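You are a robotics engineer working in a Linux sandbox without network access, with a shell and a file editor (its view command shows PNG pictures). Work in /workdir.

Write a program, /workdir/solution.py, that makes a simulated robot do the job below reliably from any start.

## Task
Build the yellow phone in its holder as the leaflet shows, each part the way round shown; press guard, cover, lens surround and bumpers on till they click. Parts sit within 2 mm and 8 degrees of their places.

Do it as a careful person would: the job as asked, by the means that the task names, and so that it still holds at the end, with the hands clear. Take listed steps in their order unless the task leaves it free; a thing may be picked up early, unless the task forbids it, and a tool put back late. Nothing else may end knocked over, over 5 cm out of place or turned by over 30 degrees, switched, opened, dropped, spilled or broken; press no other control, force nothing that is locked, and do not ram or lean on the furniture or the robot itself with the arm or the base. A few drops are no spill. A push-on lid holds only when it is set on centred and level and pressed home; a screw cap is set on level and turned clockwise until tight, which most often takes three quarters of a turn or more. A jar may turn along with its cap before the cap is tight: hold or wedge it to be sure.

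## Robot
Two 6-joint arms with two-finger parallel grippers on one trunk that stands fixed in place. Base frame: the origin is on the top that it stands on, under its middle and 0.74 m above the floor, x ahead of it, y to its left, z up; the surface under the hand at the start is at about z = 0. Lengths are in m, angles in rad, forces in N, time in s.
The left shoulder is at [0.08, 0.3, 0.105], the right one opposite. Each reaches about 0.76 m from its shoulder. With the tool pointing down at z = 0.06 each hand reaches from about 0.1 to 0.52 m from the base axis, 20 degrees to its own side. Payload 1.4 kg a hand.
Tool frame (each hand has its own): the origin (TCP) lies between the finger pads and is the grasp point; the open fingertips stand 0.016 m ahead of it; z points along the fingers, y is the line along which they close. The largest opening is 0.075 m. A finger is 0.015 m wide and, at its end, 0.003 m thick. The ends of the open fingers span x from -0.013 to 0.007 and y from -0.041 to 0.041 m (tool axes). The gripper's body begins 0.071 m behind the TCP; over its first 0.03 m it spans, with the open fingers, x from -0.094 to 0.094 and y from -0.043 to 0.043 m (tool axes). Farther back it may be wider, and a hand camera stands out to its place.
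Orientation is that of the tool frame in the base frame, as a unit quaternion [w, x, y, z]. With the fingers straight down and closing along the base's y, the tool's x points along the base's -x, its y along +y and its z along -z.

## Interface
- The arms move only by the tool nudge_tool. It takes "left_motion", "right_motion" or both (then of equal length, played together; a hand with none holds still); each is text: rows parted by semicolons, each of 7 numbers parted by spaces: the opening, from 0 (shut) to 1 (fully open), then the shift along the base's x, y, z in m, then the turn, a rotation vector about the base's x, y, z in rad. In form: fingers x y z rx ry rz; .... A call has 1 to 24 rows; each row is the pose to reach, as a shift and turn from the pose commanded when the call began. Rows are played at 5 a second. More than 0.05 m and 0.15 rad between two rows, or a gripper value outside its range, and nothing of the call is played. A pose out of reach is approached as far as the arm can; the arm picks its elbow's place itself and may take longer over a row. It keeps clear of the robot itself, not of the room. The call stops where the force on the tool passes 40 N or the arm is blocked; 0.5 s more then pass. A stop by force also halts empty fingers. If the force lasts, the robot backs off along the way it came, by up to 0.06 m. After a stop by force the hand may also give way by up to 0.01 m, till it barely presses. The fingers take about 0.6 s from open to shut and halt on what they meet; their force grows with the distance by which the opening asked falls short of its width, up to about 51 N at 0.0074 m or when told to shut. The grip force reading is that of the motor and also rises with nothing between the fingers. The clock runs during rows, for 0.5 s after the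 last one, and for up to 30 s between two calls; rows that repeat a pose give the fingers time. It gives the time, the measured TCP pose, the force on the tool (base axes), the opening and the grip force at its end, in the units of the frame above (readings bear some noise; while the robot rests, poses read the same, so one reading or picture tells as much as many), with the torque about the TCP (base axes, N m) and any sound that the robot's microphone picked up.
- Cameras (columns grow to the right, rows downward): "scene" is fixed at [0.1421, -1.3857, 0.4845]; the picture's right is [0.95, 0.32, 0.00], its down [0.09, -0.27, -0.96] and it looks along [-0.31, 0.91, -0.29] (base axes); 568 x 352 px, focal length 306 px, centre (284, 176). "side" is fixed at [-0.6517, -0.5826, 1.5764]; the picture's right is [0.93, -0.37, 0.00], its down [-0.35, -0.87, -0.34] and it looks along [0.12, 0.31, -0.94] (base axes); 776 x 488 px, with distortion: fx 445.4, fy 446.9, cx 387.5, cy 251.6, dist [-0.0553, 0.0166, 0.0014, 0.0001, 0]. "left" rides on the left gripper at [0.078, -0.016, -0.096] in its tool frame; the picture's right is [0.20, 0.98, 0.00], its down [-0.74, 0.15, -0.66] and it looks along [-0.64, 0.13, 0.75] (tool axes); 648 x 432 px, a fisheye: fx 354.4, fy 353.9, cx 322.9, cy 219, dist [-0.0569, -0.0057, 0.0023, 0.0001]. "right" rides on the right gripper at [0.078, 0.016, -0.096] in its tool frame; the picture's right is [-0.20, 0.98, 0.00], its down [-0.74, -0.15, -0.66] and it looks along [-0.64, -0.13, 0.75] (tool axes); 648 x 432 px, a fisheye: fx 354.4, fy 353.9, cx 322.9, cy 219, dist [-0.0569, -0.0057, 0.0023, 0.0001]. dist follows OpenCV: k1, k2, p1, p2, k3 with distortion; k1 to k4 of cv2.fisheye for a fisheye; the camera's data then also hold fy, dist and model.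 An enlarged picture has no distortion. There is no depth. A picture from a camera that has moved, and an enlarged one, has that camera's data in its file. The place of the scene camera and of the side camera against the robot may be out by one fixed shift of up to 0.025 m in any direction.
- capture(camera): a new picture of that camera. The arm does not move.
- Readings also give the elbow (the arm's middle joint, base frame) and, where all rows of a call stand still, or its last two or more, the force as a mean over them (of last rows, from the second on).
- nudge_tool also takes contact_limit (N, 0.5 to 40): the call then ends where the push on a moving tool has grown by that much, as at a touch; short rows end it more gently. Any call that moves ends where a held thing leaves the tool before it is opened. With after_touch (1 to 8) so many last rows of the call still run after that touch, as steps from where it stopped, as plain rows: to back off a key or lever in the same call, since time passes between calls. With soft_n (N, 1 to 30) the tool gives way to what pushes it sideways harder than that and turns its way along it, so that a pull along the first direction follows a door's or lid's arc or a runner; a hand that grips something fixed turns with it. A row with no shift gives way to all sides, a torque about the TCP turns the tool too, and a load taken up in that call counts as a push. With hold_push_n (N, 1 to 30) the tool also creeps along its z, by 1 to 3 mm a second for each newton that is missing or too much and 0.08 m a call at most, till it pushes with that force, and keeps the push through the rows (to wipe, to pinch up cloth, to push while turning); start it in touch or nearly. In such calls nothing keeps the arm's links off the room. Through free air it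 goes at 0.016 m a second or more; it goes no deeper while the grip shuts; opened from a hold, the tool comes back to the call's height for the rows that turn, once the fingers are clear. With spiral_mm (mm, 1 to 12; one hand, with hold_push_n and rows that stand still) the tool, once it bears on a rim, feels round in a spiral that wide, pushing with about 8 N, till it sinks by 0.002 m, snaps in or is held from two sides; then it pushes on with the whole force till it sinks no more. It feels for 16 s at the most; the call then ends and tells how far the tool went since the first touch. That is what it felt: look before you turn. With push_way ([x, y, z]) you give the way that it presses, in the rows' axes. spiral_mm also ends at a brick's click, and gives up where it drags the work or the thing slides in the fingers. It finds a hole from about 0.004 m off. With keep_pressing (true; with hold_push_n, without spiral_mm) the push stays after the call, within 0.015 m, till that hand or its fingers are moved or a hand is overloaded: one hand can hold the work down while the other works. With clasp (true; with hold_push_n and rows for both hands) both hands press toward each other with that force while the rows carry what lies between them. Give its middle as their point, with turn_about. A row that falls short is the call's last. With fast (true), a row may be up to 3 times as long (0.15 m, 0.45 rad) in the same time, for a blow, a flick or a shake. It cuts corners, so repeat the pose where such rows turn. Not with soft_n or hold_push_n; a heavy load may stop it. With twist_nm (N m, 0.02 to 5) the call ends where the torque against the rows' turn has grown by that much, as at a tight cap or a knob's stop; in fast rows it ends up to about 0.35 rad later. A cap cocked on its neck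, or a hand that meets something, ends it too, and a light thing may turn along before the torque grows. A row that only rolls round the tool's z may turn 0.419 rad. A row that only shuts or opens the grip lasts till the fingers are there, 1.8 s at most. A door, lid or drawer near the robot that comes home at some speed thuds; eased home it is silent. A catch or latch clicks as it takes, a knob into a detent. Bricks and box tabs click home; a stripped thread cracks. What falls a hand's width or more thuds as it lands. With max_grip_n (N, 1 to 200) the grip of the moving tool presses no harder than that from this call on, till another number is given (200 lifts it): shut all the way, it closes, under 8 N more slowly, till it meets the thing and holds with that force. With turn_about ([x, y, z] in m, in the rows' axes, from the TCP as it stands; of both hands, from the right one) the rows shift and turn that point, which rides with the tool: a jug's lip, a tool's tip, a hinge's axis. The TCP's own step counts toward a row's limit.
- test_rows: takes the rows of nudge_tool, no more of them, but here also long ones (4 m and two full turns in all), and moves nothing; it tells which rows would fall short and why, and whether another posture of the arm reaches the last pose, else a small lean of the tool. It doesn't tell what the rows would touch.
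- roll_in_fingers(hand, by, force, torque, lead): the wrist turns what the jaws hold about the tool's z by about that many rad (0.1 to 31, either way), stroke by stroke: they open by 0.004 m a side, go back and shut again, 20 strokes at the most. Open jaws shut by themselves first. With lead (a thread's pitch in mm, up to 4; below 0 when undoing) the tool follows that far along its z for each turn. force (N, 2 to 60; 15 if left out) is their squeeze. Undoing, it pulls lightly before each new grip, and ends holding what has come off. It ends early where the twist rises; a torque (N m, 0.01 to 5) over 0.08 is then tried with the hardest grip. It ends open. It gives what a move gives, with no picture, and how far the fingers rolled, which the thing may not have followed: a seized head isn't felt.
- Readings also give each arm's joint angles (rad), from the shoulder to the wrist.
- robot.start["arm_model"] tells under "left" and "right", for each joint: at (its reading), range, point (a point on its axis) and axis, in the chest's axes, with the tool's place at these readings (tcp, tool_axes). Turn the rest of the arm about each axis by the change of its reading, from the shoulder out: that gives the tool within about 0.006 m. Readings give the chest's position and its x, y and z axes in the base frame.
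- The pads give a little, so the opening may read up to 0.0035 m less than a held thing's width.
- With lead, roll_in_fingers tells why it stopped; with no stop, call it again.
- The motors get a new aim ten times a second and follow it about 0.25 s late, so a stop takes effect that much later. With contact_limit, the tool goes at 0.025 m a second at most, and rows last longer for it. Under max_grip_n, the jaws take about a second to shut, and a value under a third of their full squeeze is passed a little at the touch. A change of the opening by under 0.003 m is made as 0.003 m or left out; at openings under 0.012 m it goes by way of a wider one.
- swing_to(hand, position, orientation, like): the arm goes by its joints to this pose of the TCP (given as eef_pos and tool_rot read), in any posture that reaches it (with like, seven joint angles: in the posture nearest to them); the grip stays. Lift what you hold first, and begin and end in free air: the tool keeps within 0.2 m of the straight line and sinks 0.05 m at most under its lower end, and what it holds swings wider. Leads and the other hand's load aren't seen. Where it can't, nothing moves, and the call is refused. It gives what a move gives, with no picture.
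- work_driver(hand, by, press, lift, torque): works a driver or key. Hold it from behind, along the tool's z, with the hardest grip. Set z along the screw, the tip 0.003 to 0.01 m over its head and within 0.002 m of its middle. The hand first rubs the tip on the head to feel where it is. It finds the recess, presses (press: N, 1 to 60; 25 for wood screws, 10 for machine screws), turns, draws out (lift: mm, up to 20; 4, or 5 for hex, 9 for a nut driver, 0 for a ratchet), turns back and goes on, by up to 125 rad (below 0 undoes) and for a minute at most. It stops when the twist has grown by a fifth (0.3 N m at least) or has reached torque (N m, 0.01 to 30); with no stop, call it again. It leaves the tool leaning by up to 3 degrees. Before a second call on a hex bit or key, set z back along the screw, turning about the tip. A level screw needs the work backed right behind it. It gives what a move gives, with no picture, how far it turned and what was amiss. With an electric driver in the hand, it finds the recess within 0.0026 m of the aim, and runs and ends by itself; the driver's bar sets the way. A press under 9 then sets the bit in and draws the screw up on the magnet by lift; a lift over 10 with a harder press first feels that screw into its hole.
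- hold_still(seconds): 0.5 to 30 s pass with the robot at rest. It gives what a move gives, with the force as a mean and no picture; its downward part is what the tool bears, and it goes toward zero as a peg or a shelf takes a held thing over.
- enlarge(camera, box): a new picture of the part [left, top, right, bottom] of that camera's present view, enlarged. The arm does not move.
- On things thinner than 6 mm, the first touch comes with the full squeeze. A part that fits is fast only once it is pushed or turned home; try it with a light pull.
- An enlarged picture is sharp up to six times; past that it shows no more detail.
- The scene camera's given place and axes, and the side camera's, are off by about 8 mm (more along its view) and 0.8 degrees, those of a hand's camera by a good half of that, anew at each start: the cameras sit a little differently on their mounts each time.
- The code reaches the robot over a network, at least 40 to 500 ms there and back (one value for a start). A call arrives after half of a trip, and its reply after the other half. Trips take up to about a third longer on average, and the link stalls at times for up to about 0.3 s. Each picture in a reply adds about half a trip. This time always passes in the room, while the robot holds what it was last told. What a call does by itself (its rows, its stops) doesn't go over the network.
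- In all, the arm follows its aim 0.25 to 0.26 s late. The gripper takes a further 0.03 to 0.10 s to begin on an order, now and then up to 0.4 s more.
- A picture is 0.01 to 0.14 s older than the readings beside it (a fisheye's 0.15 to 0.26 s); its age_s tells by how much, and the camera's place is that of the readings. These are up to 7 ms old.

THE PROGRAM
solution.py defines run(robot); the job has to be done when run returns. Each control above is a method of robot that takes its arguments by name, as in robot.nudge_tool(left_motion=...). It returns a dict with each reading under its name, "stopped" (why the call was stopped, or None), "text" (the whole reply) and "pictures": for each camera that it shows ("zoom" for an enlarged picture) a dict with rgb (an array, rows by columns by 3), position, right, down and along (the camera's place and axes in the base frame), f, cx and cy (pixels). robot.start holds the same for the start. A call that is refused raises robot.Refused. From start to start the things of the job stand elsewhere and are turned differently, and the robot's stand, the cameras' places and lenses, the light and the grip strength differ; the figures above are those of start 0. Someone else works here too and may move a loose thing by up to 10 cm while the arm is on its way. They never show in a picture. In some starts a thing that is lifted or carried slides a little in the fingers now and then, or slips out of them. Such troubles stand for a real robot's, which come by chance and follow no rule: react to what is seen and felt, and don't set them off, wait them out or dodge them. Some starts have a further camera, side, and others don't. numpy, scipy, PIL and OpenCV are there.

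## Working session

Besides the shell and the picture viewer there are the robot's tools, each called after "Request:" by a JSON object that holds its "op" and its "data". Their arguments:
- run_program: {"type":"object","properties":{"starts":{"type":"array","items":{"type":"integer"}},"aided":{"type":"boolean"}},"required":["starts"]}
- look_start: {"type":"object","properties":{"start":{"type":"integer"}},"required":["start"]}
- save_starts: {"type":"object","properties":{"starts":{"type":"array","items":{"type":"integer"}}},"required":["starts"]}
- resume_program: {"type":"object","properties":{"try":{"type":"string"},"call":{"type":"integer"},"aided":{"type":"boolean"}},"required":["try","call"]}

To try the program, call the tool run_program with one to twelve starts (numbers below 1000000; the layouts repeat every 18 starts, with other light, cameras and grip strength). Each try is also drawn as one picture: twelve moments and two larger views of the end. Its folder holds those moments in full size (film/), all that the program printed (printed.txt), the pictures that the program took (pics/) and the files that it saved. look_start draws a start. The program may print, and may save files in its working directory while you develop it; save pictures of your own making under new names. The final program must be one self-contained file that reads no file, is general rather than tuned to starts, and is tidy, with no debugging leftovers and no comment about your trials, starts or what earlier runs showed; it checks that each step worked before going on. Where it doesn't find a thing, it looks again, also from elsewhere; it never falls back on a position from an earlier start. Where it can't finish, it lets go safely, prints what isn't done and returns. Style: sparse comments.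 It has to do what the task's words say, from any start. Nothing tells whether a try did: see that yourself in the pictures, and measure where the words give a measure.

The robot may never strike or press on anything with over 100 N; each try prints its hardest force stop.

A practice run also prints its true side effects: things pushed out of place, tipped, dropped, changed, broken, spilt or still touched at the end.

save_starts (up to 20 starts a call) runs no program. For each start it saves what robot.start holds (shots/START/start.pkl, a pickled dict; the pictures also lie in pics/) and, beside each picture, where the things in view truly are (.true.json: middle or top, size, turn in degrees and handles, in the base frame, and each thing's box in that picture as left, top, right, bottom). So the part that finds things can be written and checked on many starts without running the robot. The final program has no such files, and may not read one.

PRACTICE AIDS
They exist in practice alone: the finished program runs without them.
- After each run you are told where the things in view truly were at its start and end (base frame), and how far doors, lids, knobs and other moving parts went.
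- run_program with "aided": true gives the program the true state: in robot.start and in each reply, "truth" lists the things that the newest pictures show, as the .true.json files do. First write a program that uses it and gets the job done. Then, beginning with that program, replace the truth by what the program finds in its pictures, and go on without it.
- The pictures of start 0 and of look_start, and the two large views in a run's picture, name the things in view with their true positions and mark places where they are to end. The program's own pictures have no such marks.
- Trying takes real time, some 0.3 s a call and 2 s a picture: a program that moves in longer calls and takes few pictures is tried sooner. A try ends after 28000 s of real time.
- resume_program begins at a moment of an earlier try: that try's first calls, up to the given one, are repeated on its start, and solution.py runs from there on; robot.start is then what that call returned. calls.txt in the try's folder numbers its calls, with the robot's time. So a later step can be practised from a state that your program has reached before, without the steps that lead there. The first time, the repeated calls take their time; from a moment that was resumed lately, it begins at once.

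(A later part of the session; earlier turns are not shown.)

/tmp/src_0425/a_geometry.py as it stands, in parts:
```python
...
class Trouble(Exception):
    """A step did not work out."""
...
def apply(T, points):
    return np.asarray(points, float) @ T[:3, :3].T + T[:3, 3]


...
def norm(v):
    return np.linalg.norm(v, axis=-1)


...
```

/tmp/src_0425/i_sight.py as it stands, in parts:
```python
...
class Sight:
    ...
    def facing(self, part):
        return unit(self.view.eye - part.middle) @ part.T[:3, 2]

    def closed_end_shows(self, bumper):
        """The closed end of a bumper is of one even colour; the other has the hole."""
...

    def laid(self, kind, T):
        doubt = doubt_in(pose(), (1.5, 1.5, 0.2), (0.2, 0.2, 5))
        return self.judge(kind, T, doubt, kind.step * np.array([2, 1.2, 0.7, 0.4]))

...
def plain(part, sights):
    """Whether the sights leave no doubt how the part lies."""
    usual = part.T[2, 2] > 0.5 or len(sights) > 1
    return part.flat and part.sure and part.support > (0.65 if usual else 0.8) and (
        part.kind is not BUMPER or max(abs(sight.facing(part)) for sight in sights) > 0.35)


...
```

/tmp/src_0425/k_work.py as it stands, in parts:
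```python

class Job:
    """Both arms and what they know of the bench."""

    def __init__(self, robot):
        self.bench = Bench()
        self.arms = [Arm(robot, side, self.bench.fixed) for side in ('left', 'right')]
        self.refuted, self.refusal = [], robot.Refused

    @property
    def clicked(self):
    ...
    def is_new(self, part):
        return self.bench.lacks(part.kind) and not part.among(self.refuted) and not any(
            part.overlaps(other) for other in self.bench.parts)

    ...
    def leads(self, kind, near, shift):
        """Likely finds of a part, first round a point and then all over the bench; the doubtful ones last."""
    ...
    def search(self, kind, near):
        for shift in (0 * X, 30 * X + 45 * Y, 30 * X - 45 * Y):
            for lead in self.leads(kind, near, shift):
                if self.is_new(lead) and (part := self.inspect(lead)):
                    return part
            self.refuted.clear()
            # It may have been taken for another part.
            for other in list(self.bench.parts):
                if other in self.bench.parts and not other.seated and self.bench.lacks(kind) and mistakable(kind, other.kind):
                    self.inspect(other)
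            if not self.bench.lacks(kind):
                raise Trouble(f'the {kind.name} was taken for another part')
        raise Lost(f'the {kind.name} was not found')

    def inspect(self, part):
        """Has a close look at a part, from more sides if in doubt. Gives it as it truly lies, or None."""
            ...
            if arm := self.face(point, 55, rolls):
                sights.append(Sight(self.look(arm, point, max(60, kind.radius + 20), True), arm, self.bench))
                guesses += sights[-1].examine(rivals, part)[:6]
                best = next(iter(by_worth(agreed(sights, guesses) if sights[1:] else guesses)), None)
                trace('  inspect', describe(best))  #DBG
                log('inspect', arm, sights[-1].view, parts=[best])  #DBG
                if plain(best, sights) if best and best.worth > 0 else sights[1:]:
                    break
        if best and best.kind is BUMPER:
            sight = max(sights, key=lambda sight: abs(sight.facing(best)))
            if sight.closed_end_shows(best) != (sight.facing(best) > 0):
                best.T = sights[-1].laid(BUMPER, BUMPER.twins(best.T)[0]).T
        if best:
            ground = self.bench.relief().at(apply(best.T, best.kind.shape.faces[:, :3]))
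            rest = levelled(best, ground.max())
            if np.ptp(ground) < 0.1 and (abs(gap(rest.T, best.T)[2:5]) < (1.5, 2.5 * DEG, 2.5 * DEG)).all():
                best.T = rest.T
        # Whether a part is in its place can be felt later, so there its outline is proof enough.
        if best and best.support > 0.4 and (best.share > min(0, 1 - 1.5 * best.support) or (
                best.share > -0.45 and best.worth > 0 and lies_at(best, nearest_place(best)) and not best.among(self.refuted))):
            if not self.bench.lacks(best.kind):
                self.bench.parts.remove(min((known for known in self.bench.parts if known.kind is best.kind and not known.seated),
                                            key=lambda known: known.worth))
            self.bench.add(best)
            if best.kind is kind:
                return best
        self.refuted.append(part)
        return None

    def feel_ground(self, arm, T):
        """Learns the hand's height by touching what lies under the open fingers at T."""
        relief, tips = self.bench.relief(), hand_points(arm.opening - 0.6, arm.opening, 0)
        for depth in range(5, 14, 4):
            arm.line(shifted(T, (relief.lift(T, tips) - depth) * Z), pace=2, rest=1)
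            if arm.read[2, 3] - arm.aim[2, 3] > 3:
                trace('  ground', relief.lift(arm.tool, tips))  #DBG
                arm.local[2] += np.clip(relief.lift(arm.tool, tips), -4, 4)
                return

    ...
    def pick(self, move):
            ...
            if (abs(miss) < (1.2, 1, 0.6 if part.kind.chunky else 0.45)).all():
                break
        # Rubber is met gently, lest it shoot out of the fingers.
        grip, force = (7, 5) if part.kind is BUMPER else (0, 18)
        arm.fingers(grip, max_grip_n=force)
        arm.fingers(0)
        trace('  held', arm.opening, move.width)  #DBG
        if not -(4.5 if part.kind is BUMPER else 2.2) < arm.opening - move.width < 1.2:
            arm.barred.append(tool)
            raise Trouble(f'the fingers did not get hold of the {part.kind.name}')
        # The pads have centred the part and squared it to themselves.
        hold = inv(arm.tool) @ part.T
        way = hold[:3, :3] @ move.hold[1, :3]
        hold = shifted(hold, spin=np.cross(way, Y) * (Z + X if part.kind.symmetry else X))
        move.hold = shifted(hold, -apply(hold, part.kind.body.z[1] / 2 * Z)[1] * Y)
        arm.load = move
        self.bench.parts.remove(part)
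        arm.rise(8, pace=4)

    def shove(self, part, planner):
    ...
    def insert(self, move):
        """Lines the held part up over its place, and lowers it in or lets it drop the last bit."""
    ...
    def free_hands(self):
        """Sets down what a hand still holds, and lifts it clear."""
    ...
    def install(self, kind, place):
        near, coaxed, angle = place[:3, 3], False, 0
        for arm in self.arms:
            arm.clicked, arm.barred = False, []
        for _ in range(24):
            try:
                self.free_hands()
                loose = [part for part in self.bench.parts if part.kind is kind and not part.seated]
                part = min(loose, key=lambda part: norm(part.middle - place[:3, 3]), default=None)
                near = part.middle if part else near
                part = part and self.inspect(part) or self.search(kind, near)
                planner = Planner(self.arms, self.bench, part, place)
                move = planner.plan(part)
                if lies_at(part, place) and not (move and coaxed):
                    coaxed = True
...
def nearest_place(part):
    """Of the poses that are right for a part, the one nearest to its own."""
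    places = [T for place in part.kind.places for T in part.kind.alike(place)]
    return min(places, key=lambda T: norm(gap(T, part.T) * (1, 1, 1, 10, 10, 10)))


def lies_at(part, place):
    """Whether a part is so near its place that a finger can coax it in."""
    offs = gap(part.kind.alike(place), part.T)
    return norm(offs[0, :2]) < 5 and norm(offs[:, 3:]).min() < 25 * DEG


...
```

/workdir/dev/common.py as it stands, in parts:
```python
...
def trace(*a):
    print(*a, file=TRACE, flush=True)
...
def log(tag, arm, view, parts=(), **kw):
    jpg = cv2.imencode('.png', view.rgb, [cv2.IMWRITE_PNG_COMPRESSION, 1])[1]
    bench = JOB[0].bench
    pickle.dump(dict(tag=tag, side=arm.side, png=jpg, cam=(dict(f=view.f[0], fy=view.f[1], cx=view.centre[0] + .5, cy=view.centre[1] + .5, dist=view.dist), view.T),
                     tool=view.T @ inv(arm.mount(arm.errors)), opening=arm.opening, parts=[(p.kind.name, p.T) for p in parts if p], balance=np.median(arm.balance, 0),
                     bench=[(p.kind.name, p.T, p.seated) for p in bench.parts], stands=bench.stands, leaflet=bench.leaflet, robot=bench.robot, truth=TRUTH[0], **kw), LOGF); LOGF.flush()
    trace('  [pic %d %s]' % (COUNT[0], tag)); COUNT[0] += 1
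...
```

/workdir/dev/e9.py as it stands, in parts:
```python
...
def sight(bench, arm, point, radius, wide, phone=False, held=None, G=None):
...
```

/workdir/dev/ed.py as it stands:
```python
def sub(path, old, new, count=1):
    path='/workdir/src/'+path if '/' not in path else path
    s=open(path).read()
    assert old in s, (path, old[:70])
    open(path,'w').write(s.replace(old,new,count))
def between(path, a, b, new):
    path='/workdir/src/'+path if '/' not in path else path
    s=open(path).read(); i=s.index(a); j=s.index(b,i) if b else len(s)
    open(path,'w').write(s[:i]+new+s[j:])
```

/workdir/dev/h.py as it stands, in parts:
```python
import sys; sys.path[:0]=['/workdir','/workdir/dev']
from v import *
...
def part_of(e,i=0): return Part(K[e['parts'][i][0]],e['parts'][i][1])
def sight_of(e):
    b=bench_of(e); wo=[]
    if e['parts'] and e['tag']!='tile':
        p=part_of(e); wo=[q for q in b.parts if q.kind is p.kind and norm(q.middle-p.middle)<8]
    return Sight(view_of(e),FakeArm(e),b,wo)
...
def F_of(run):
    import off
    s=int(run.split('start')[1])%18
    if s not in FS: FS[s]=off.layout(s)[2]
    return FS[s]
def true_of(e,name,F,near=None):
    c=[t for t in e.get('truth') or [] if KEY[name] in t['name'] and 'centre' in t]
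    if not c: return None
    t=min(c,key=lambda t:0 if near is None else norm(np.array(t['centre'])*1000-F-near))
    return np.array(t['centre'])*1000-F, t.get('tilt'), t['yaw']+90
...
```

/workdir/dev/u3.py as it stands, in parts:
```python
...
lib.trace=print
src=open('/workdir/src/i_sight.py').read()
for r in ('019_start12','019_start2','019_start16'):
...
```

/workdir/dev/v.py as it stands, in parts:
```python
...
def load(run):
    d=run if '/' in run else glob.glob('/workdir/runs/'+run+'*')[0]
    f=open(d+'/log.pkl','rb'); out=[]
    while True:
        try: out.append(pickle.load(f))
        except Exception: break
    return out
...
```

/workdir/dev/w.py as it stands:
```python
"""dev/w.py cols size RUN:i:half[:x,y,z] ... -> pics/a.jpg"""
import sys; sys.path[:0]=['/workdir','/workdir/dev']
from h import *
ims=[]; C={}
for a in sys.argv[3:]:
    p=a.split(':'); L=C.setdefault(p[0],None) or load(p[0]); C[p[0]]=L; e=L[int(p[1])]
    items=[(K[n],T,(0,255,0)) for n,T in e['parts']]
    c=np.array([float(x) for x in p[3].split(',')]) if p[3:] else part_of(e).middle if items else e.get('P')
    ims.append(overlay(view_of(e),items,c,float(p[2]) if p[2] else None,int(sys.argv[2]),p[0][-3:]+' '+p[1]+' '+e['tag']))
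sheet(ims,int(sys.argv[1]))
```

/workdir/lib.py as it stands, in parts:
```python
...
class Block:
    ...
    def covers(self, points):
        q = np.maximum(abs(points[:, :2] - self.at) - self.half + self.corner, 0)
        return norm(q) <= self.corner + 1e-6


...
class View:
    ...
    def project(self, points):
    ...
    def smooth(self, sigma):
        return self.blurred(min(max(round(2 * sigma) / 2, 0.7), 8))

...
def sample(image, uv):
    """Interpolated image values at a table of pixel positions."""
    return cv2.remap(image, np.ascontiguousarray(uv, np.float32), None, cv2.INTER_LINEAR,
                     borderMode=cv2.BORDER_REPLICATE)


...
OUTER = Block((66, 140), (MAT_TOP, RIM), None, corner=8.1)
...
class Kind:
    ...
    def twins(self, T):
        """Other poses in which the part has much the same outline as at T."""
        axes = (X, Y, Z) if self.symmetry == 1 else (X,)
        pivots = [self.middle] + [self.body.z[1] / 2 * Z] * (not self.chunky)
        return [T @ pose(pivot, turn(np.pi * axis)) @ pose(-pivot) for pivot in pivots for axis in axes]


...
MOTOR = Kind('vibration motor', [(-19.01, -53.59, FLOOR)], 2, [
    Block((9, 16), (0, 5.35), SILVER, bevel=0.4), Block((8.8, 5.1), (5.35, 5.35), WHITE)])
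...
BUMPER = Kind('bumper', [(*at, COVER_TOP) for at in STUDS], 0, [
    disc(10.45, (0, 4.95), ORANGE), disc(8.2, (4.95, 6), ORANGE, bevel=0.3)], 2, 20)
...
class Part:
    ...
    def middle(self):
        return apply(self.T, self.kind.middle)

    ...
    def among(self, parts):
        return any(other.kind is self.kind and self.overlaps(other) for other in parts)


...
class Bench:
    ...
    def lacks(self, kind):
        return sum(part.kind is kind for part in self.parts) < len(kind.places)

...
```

```bash
cd /workdir; cat > /tmp/ed1.py <<'E'
import sys; sys.path.insert(0,'/workdir/dev')
from ed import *
k='k_work.py'
sub(k,'''class Job:
    """Both arms''','''PATIENCE = 1800  # Seconds for one part.


class Job:
    """Both arms''')
sub(k,'''        self.refuted, self.refusal = [], robot.Refused
''','''        self.refuted, self.refusal, self.deadline = [], robot.Refused, np.inf

    @property
    def clock(self):
        return max(arm.reply['clock'] for arm in self.arms)
''')
sub(k,'''            for lead in self.leads(kind, near, shift):
                if self.is_new(lead) and (part := self.inspect(lead)):
                    return part
''','''            for lead in self.leads(kind, near, shift):
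                if self.is_new(lead) and (part := self.inspect(lead)):
                    return part
            if self.clock > self.deadline:
                break
''')
sub(k,'''        for _ in range(24):
            try:
                self.free_hands()''','''        self.deadline = self.clock + PATIENCE
        for _ in range(24):
            if self.clock > self.deadline:
                break
            try:
                self.free_hands()''')
sub(k,'''        if best:
            ground = self.bench''','''        if best and best.kind is MOTOR and abs(best.T[2, 2]) > 0.9:
            upright, inverted = sorted((best.T, MOTOR.twins(best.T)[0]), key=tilt_of)
            best.T = upright if any(sight.band_shows(upright) for sight in sights) else inverted
        if best:
            ground = self.bench''')
between(k,"        # Whether a part is in its place can be felt later","            if not self.bench.lacks(best.kind):",'''        if best and self.credible(best):
''')
sub(k,'''    def feel_ground(self''','''    def credible(self, part):
        """On the phone a part's colours may not stand out, so its outline will do till the fingers find otherwise."""
        outlined = lies_at(part, nearest_place(part)) or part.support > 0.55 and OUTER.covers(part.middle[None])[0]
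        return part.support > 0.4 and (part.share > min(0, 1 - 1.5 * part.support) or (
            outlined and part.share > -0.45 and part.worth > 0 and not part.among(self.refuted)))

    def refute(self, part):
        self.bench.parts.remove(part)
        self.refuted.append(part)

    def feel_ground(self''')
sub(k,'''                self.bench.parts.remove(part)
                self.refuted.append(part)
                raise Trouble(f'the {kind.name} is not where''','''                self.refute(part)
                raise Trouble(f'the {kind.name} is not where''')
sub(k,'''            arm.barred.append(tool)
            raise Trouble(f'the fingers did not''','''            arm.barred.append(tool)
            if arm.opening < 1 and part.share < 0:
                self.refute(part)
            raise Trouble(f'the fingers did not''')
sub('i_sight.py','''    def laid(self, kind, T):''','''    def band_shows(self, T):
        """The motor has a band across its top; its underside is plain."""
        points = np.stack(np.meshgrid(np.linspace(-3, 3, 9), (-1.6, 1.6, -3.5, 3.5), MOTOR.size[2]), -1).reshape(2, -1, 3)
        on, beside = np.log(sample(self.view.smooth(0.7), self.view.project(apply(self.laid(MOTOR, T).T, points))) + 10).mean(1)
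        trace('  band %.3f' % norm(on - beside))  #DBG
        return norm(on - beside) > 0.06

    def laid(self, kind, T):''')
E
python3 /tmp/ed1.py && ./build.sh && cat > /tmp/t45.py <<'E'
import sys; sys.path[:0]=['/workdir','/workdir/dev']
from h import *
import glob
runs=sorted(d.split('/')[-1] for d in glob.glob('runs/03[38]_*') if 'start167' not in d)
for run in runs[int(sys.argv[1])::2]:
    try: L=load(run)
    except Exception as ex: print(run,ex); continue
    n=0; out=[]
    for i,e in enumerate(L):
        if e['tag']=='inspect' and e['parts'] and e['parts'][0][0]=='vibration motor' and n<4:
            p=part_of(e)
            if abs(p.T[2,2])<0.9: continue
            t=true_of(e,'vibration motor',F_of(run)) if e.get('truth') else None
            if t is not None and norm(t[0]-p.middle)>4: continue
            s=sight_of(e); T=sorted((p.T,MOTOR.twins(p.T)[0]),key=tilt_of)[0]; n+=1
            out.append('%d t%s %s'%(i,t and round(t[1]),s.band_shows(T)))
    print(run,out)
    del L
E
(python3 /tmp/t45.py 0 > /tmp/o0 2>&1 & python3 /tmp/t45.py 1 > /tmp/o1 2>&1; wait); cat /tmp/o0 /tmp/o1; cat src/a_geometry.py | sed -n 1,40p
```

```text
2305 solution.py
033_start108 ['114 tNone True']
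033_start112 ['97 tNone True']
033_start116 ['93 tNone True']
033_start121 ['105 tNone True']
033_start128 ['118 tNone True']
038_start162 ['227 t0 True', '231 t177 False', '232 t177 False', '233 t177 False']
038_start164 ['184 t0 True', '188 t0 True', '189 t0 True', '190 t0 True']
038_start166 ['146 t0 True', '188 t0 True', '230 t0 True', '232 t0 True']
038_start169 ['144 t0 True', '148 t0 True', '149 t0 True', '150 t0 True']
033_start109 ['97 tNone True']
033_start115 []
033_start118 []
033_start125 ['110 tNone False', '162 tNone False', '237 tNone True', '238 tNone True']
033_start135 ['101 tNone True']
038_start163 ['233 t0 True', '238 t180 False', '239 t180 False', '240 t180 False']
038_start165 ['228 t0 True']
038_start168 ['214 t0 True', '676 t180 False', '677 t180 False', '678 t180 False']
"""Builds the yellow phone. Lengths are in mm and poses are 4 x 4 matrices.

Work axes: the origin lies on the table under the phone's middle, y points to its camera end.
Tool axes: the robot's, with the origin moved to the very end of the fingers.
"""
from functools import lru_cache, partial
from itertools import islice, product

import cv2
import numpy as np
from scipy.optimize import least_squares
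from scipy.spatial import ConvexHull
from scipy.spatial.transform import Rotation

X, Y, Z = np.eye(3)
DOWN = np.diag([-1.0, 1.0, -1.0])
DEG = np.pi / 180


class Trouble(Exception):
    """A step did not work out."""


class Lost(Exception):
    """Nothing more is left to try."""


class Slipped(Trouble):
    """What was held has left the fingers."""


def turn(v):
    """Rotation matrices of rotation vectors."""
    v = np.asarray(v, float)
    angle = np.linalg.norm(v, axis=-1)[..., None, None] + 1e-12
    k = np.cross(np.eye(3), v[..., None, :]) / angle
    return np.eye(3) + np.sin(angle) * k + (1 - np.cos(angle)) * k @ k


def rotvec(R):
```

```bash
cd /workdir; grep -n -B1 -E "\[pic (110|162|237) " runs/033_start125/trace.txt; grep -n "adopt" runs/033_start125/trace.txt | grep -i motor; python3 dev/w.py 3 400 033_start125:110:25 033_start125:162:25 033_start125:237:25
```

```text
881-  inspect vibration motor [-182.5  141.     3.3] t11 y123 w-9 sh-0.11 su0.66
882:  [pic 110 inspect]
--
1109-  inspect vibration motor [330.2 230.6   2.2] t0 y13 w-120 sh-0.52 su0.00
1110:  [pic 162 inspect]
--
1428-  inspect vibration motor [-181.7  141.4    2.6] t0 y127 w64 sh0.55 su0.56
1429:  [pic 237 inspect]
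121:  adopt vibration motor [-181.8  141.4    2.7] t0 y124 w313 sh0.68 su0.82
983:  adopt vibration motor [174.3 -99.8   8. ] t56 y58 w63 sh0.11 su0.82
1105:  adopt vibration motor [326.4 227.    2.7] t0 y13 w-38 sh0.23 su0.35
1216:  adopt vibration motor [-34.1 254.1   8.1] t127 y-16 w53 sh0.11 su0.79
1418:  adopt vibration motor [-180.1  143.2    8. ] t90 y33 w-40 sh0.19 su0.29
1556:  adopt vibration motor [ 173.1 -163.3    8.4] t113 y69 w134 sh0.14 su0.83
1778:  adopt vibration motor [-182.   141.     2.7] t0 y124 w51 sh0.32 su0.63
```

View /workdir/pics/a.jpg

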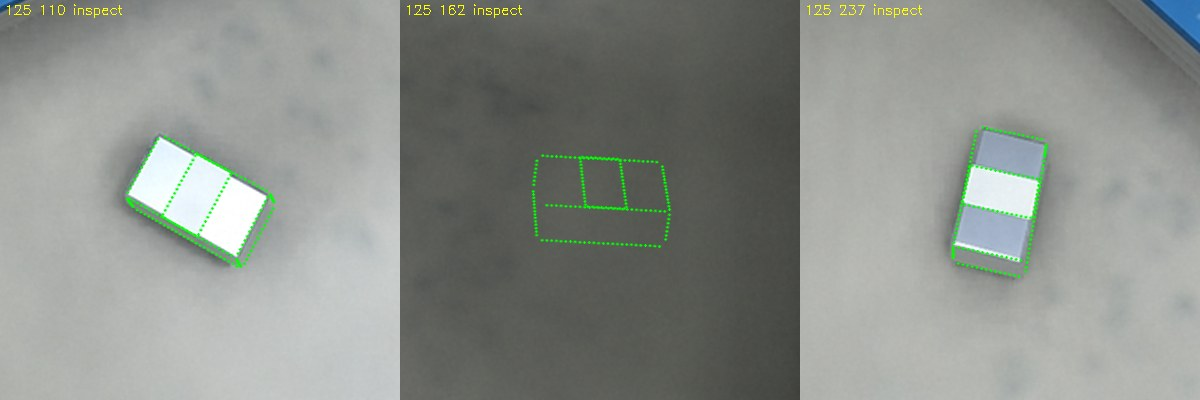

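```bash
cd /workdir; cat > /tmp/ed2.py <<'E'
import sys; sys.path.insert(0,'/workdir/dev')
from ed import *
k='k_work.py'
between(k,"        if best and best.kind is BUMPER:\n            sight = max","        if best:\n            ground","")
sub(k,'''        if best:
            ground = self.bench''','''        if best:
            best.T = true_way_up(best, sights)
            ground = self.bench''')
i='i_sight.py'
between(i,"    def band_shows(self","    def laid(self",'''    def band_shows(self, motor):
        """The motor has a band across its top, though a glint may hide it; its underside is plain."""
        T = self.laid(MOTOR, min(motor.T, MOTOR.twins(motor.T)[0], key=tilt_of)).T
        points = np.stack(np.meshgrid(np.linspace(-3, 3, 9), (-1.6, 1.6, -3.5, 3.5), MOTOR.size[2]), -1).reshape(2, -1, 3)
        on, beside = np.log(sample(self.view.smooth(0.7), self.view.project(apply(T, points))) + 10).mean(1)
        trace('  band %.3f' % norm(on - beside))  #DBG
        return norm(on - beside) > 0.06

''')
sub(i,'''        part.kind is not BUMPER or max(abs(sight.facing(part)) for sight in sights) > 0.35)
''','''        part.kind is not BUMPER or any(abs(sight.facing(part)) > 0.35 for sight in sights)) and (
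        part.kind is not MOTOR or any(sight.band_shows(part) for sight in sights))


def true_way_up(part, sights):
    """The part's pose, turned over if its markings say so; the outline of some parts does not tell."""
    over = part.kind.twins(part.T)[0]
    if part.kind is BUMPER:
        sight = max(sights, key=lambda sight: abs(sight.facing(part)))
        if sight.closed_end_shows(part) != (sight.facing(part) > 0):
            return sights[-1].laid(BUMPER, over).T
    if part.kind is MOTOR and abs(over[2, 2]) > 0.9 and any(sight.band_shows(part) for sight in sights) == (over[2, 2] > 0):
        return over
    return part.T
''')
E
python3 /tmp/ed2.py && ./build.sh && sed -i 's/T=sorted((p.T,MOTOR.twins(p.T)\[0\]),key=tilt_of)\[0\]; n+=1/n+=1/; s/s.band_shows(T)/(s.band_shows(p),round(tilt_of(true_way_up(p,[s]))\/DEG))/; s/03\[38\]_\*/038_start16[24]/' /tmp/t45.py && (python3 /tmp/t45.py 0 > /tmp/o0 2>&1 & python3 /tmp/t45.py 1 > /tmp/o1 2>&1; wait); cat /tmp/o0 /tmp/o1; grep -n "def tilt_of" -A3 src/*.py; ./build.sh dev/common.py
```

```text
2313 solution.py
038_start162 ['227 t0 (np.True_, 0)', '231 t177 (np.False_, 177)', '232 t177 (np.False_, 177)', '233 t177 (np.False_, 177)']
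038_start164 ['184 t0 (np.True_, 0)', '188 t0 (np.True_, 0)', '189 t0 (np.True_, 0)', '190 t0 (np.True_, 0)']
src/a_geometry.py:77:def tilt_of(T):
src/a_geometry.py-78-    return np.arccos(np.clip(T[2, 2], -1, 1))
src/a_geometry.py-79-
src/a_geometry.py-80-
2388 solution.py
```

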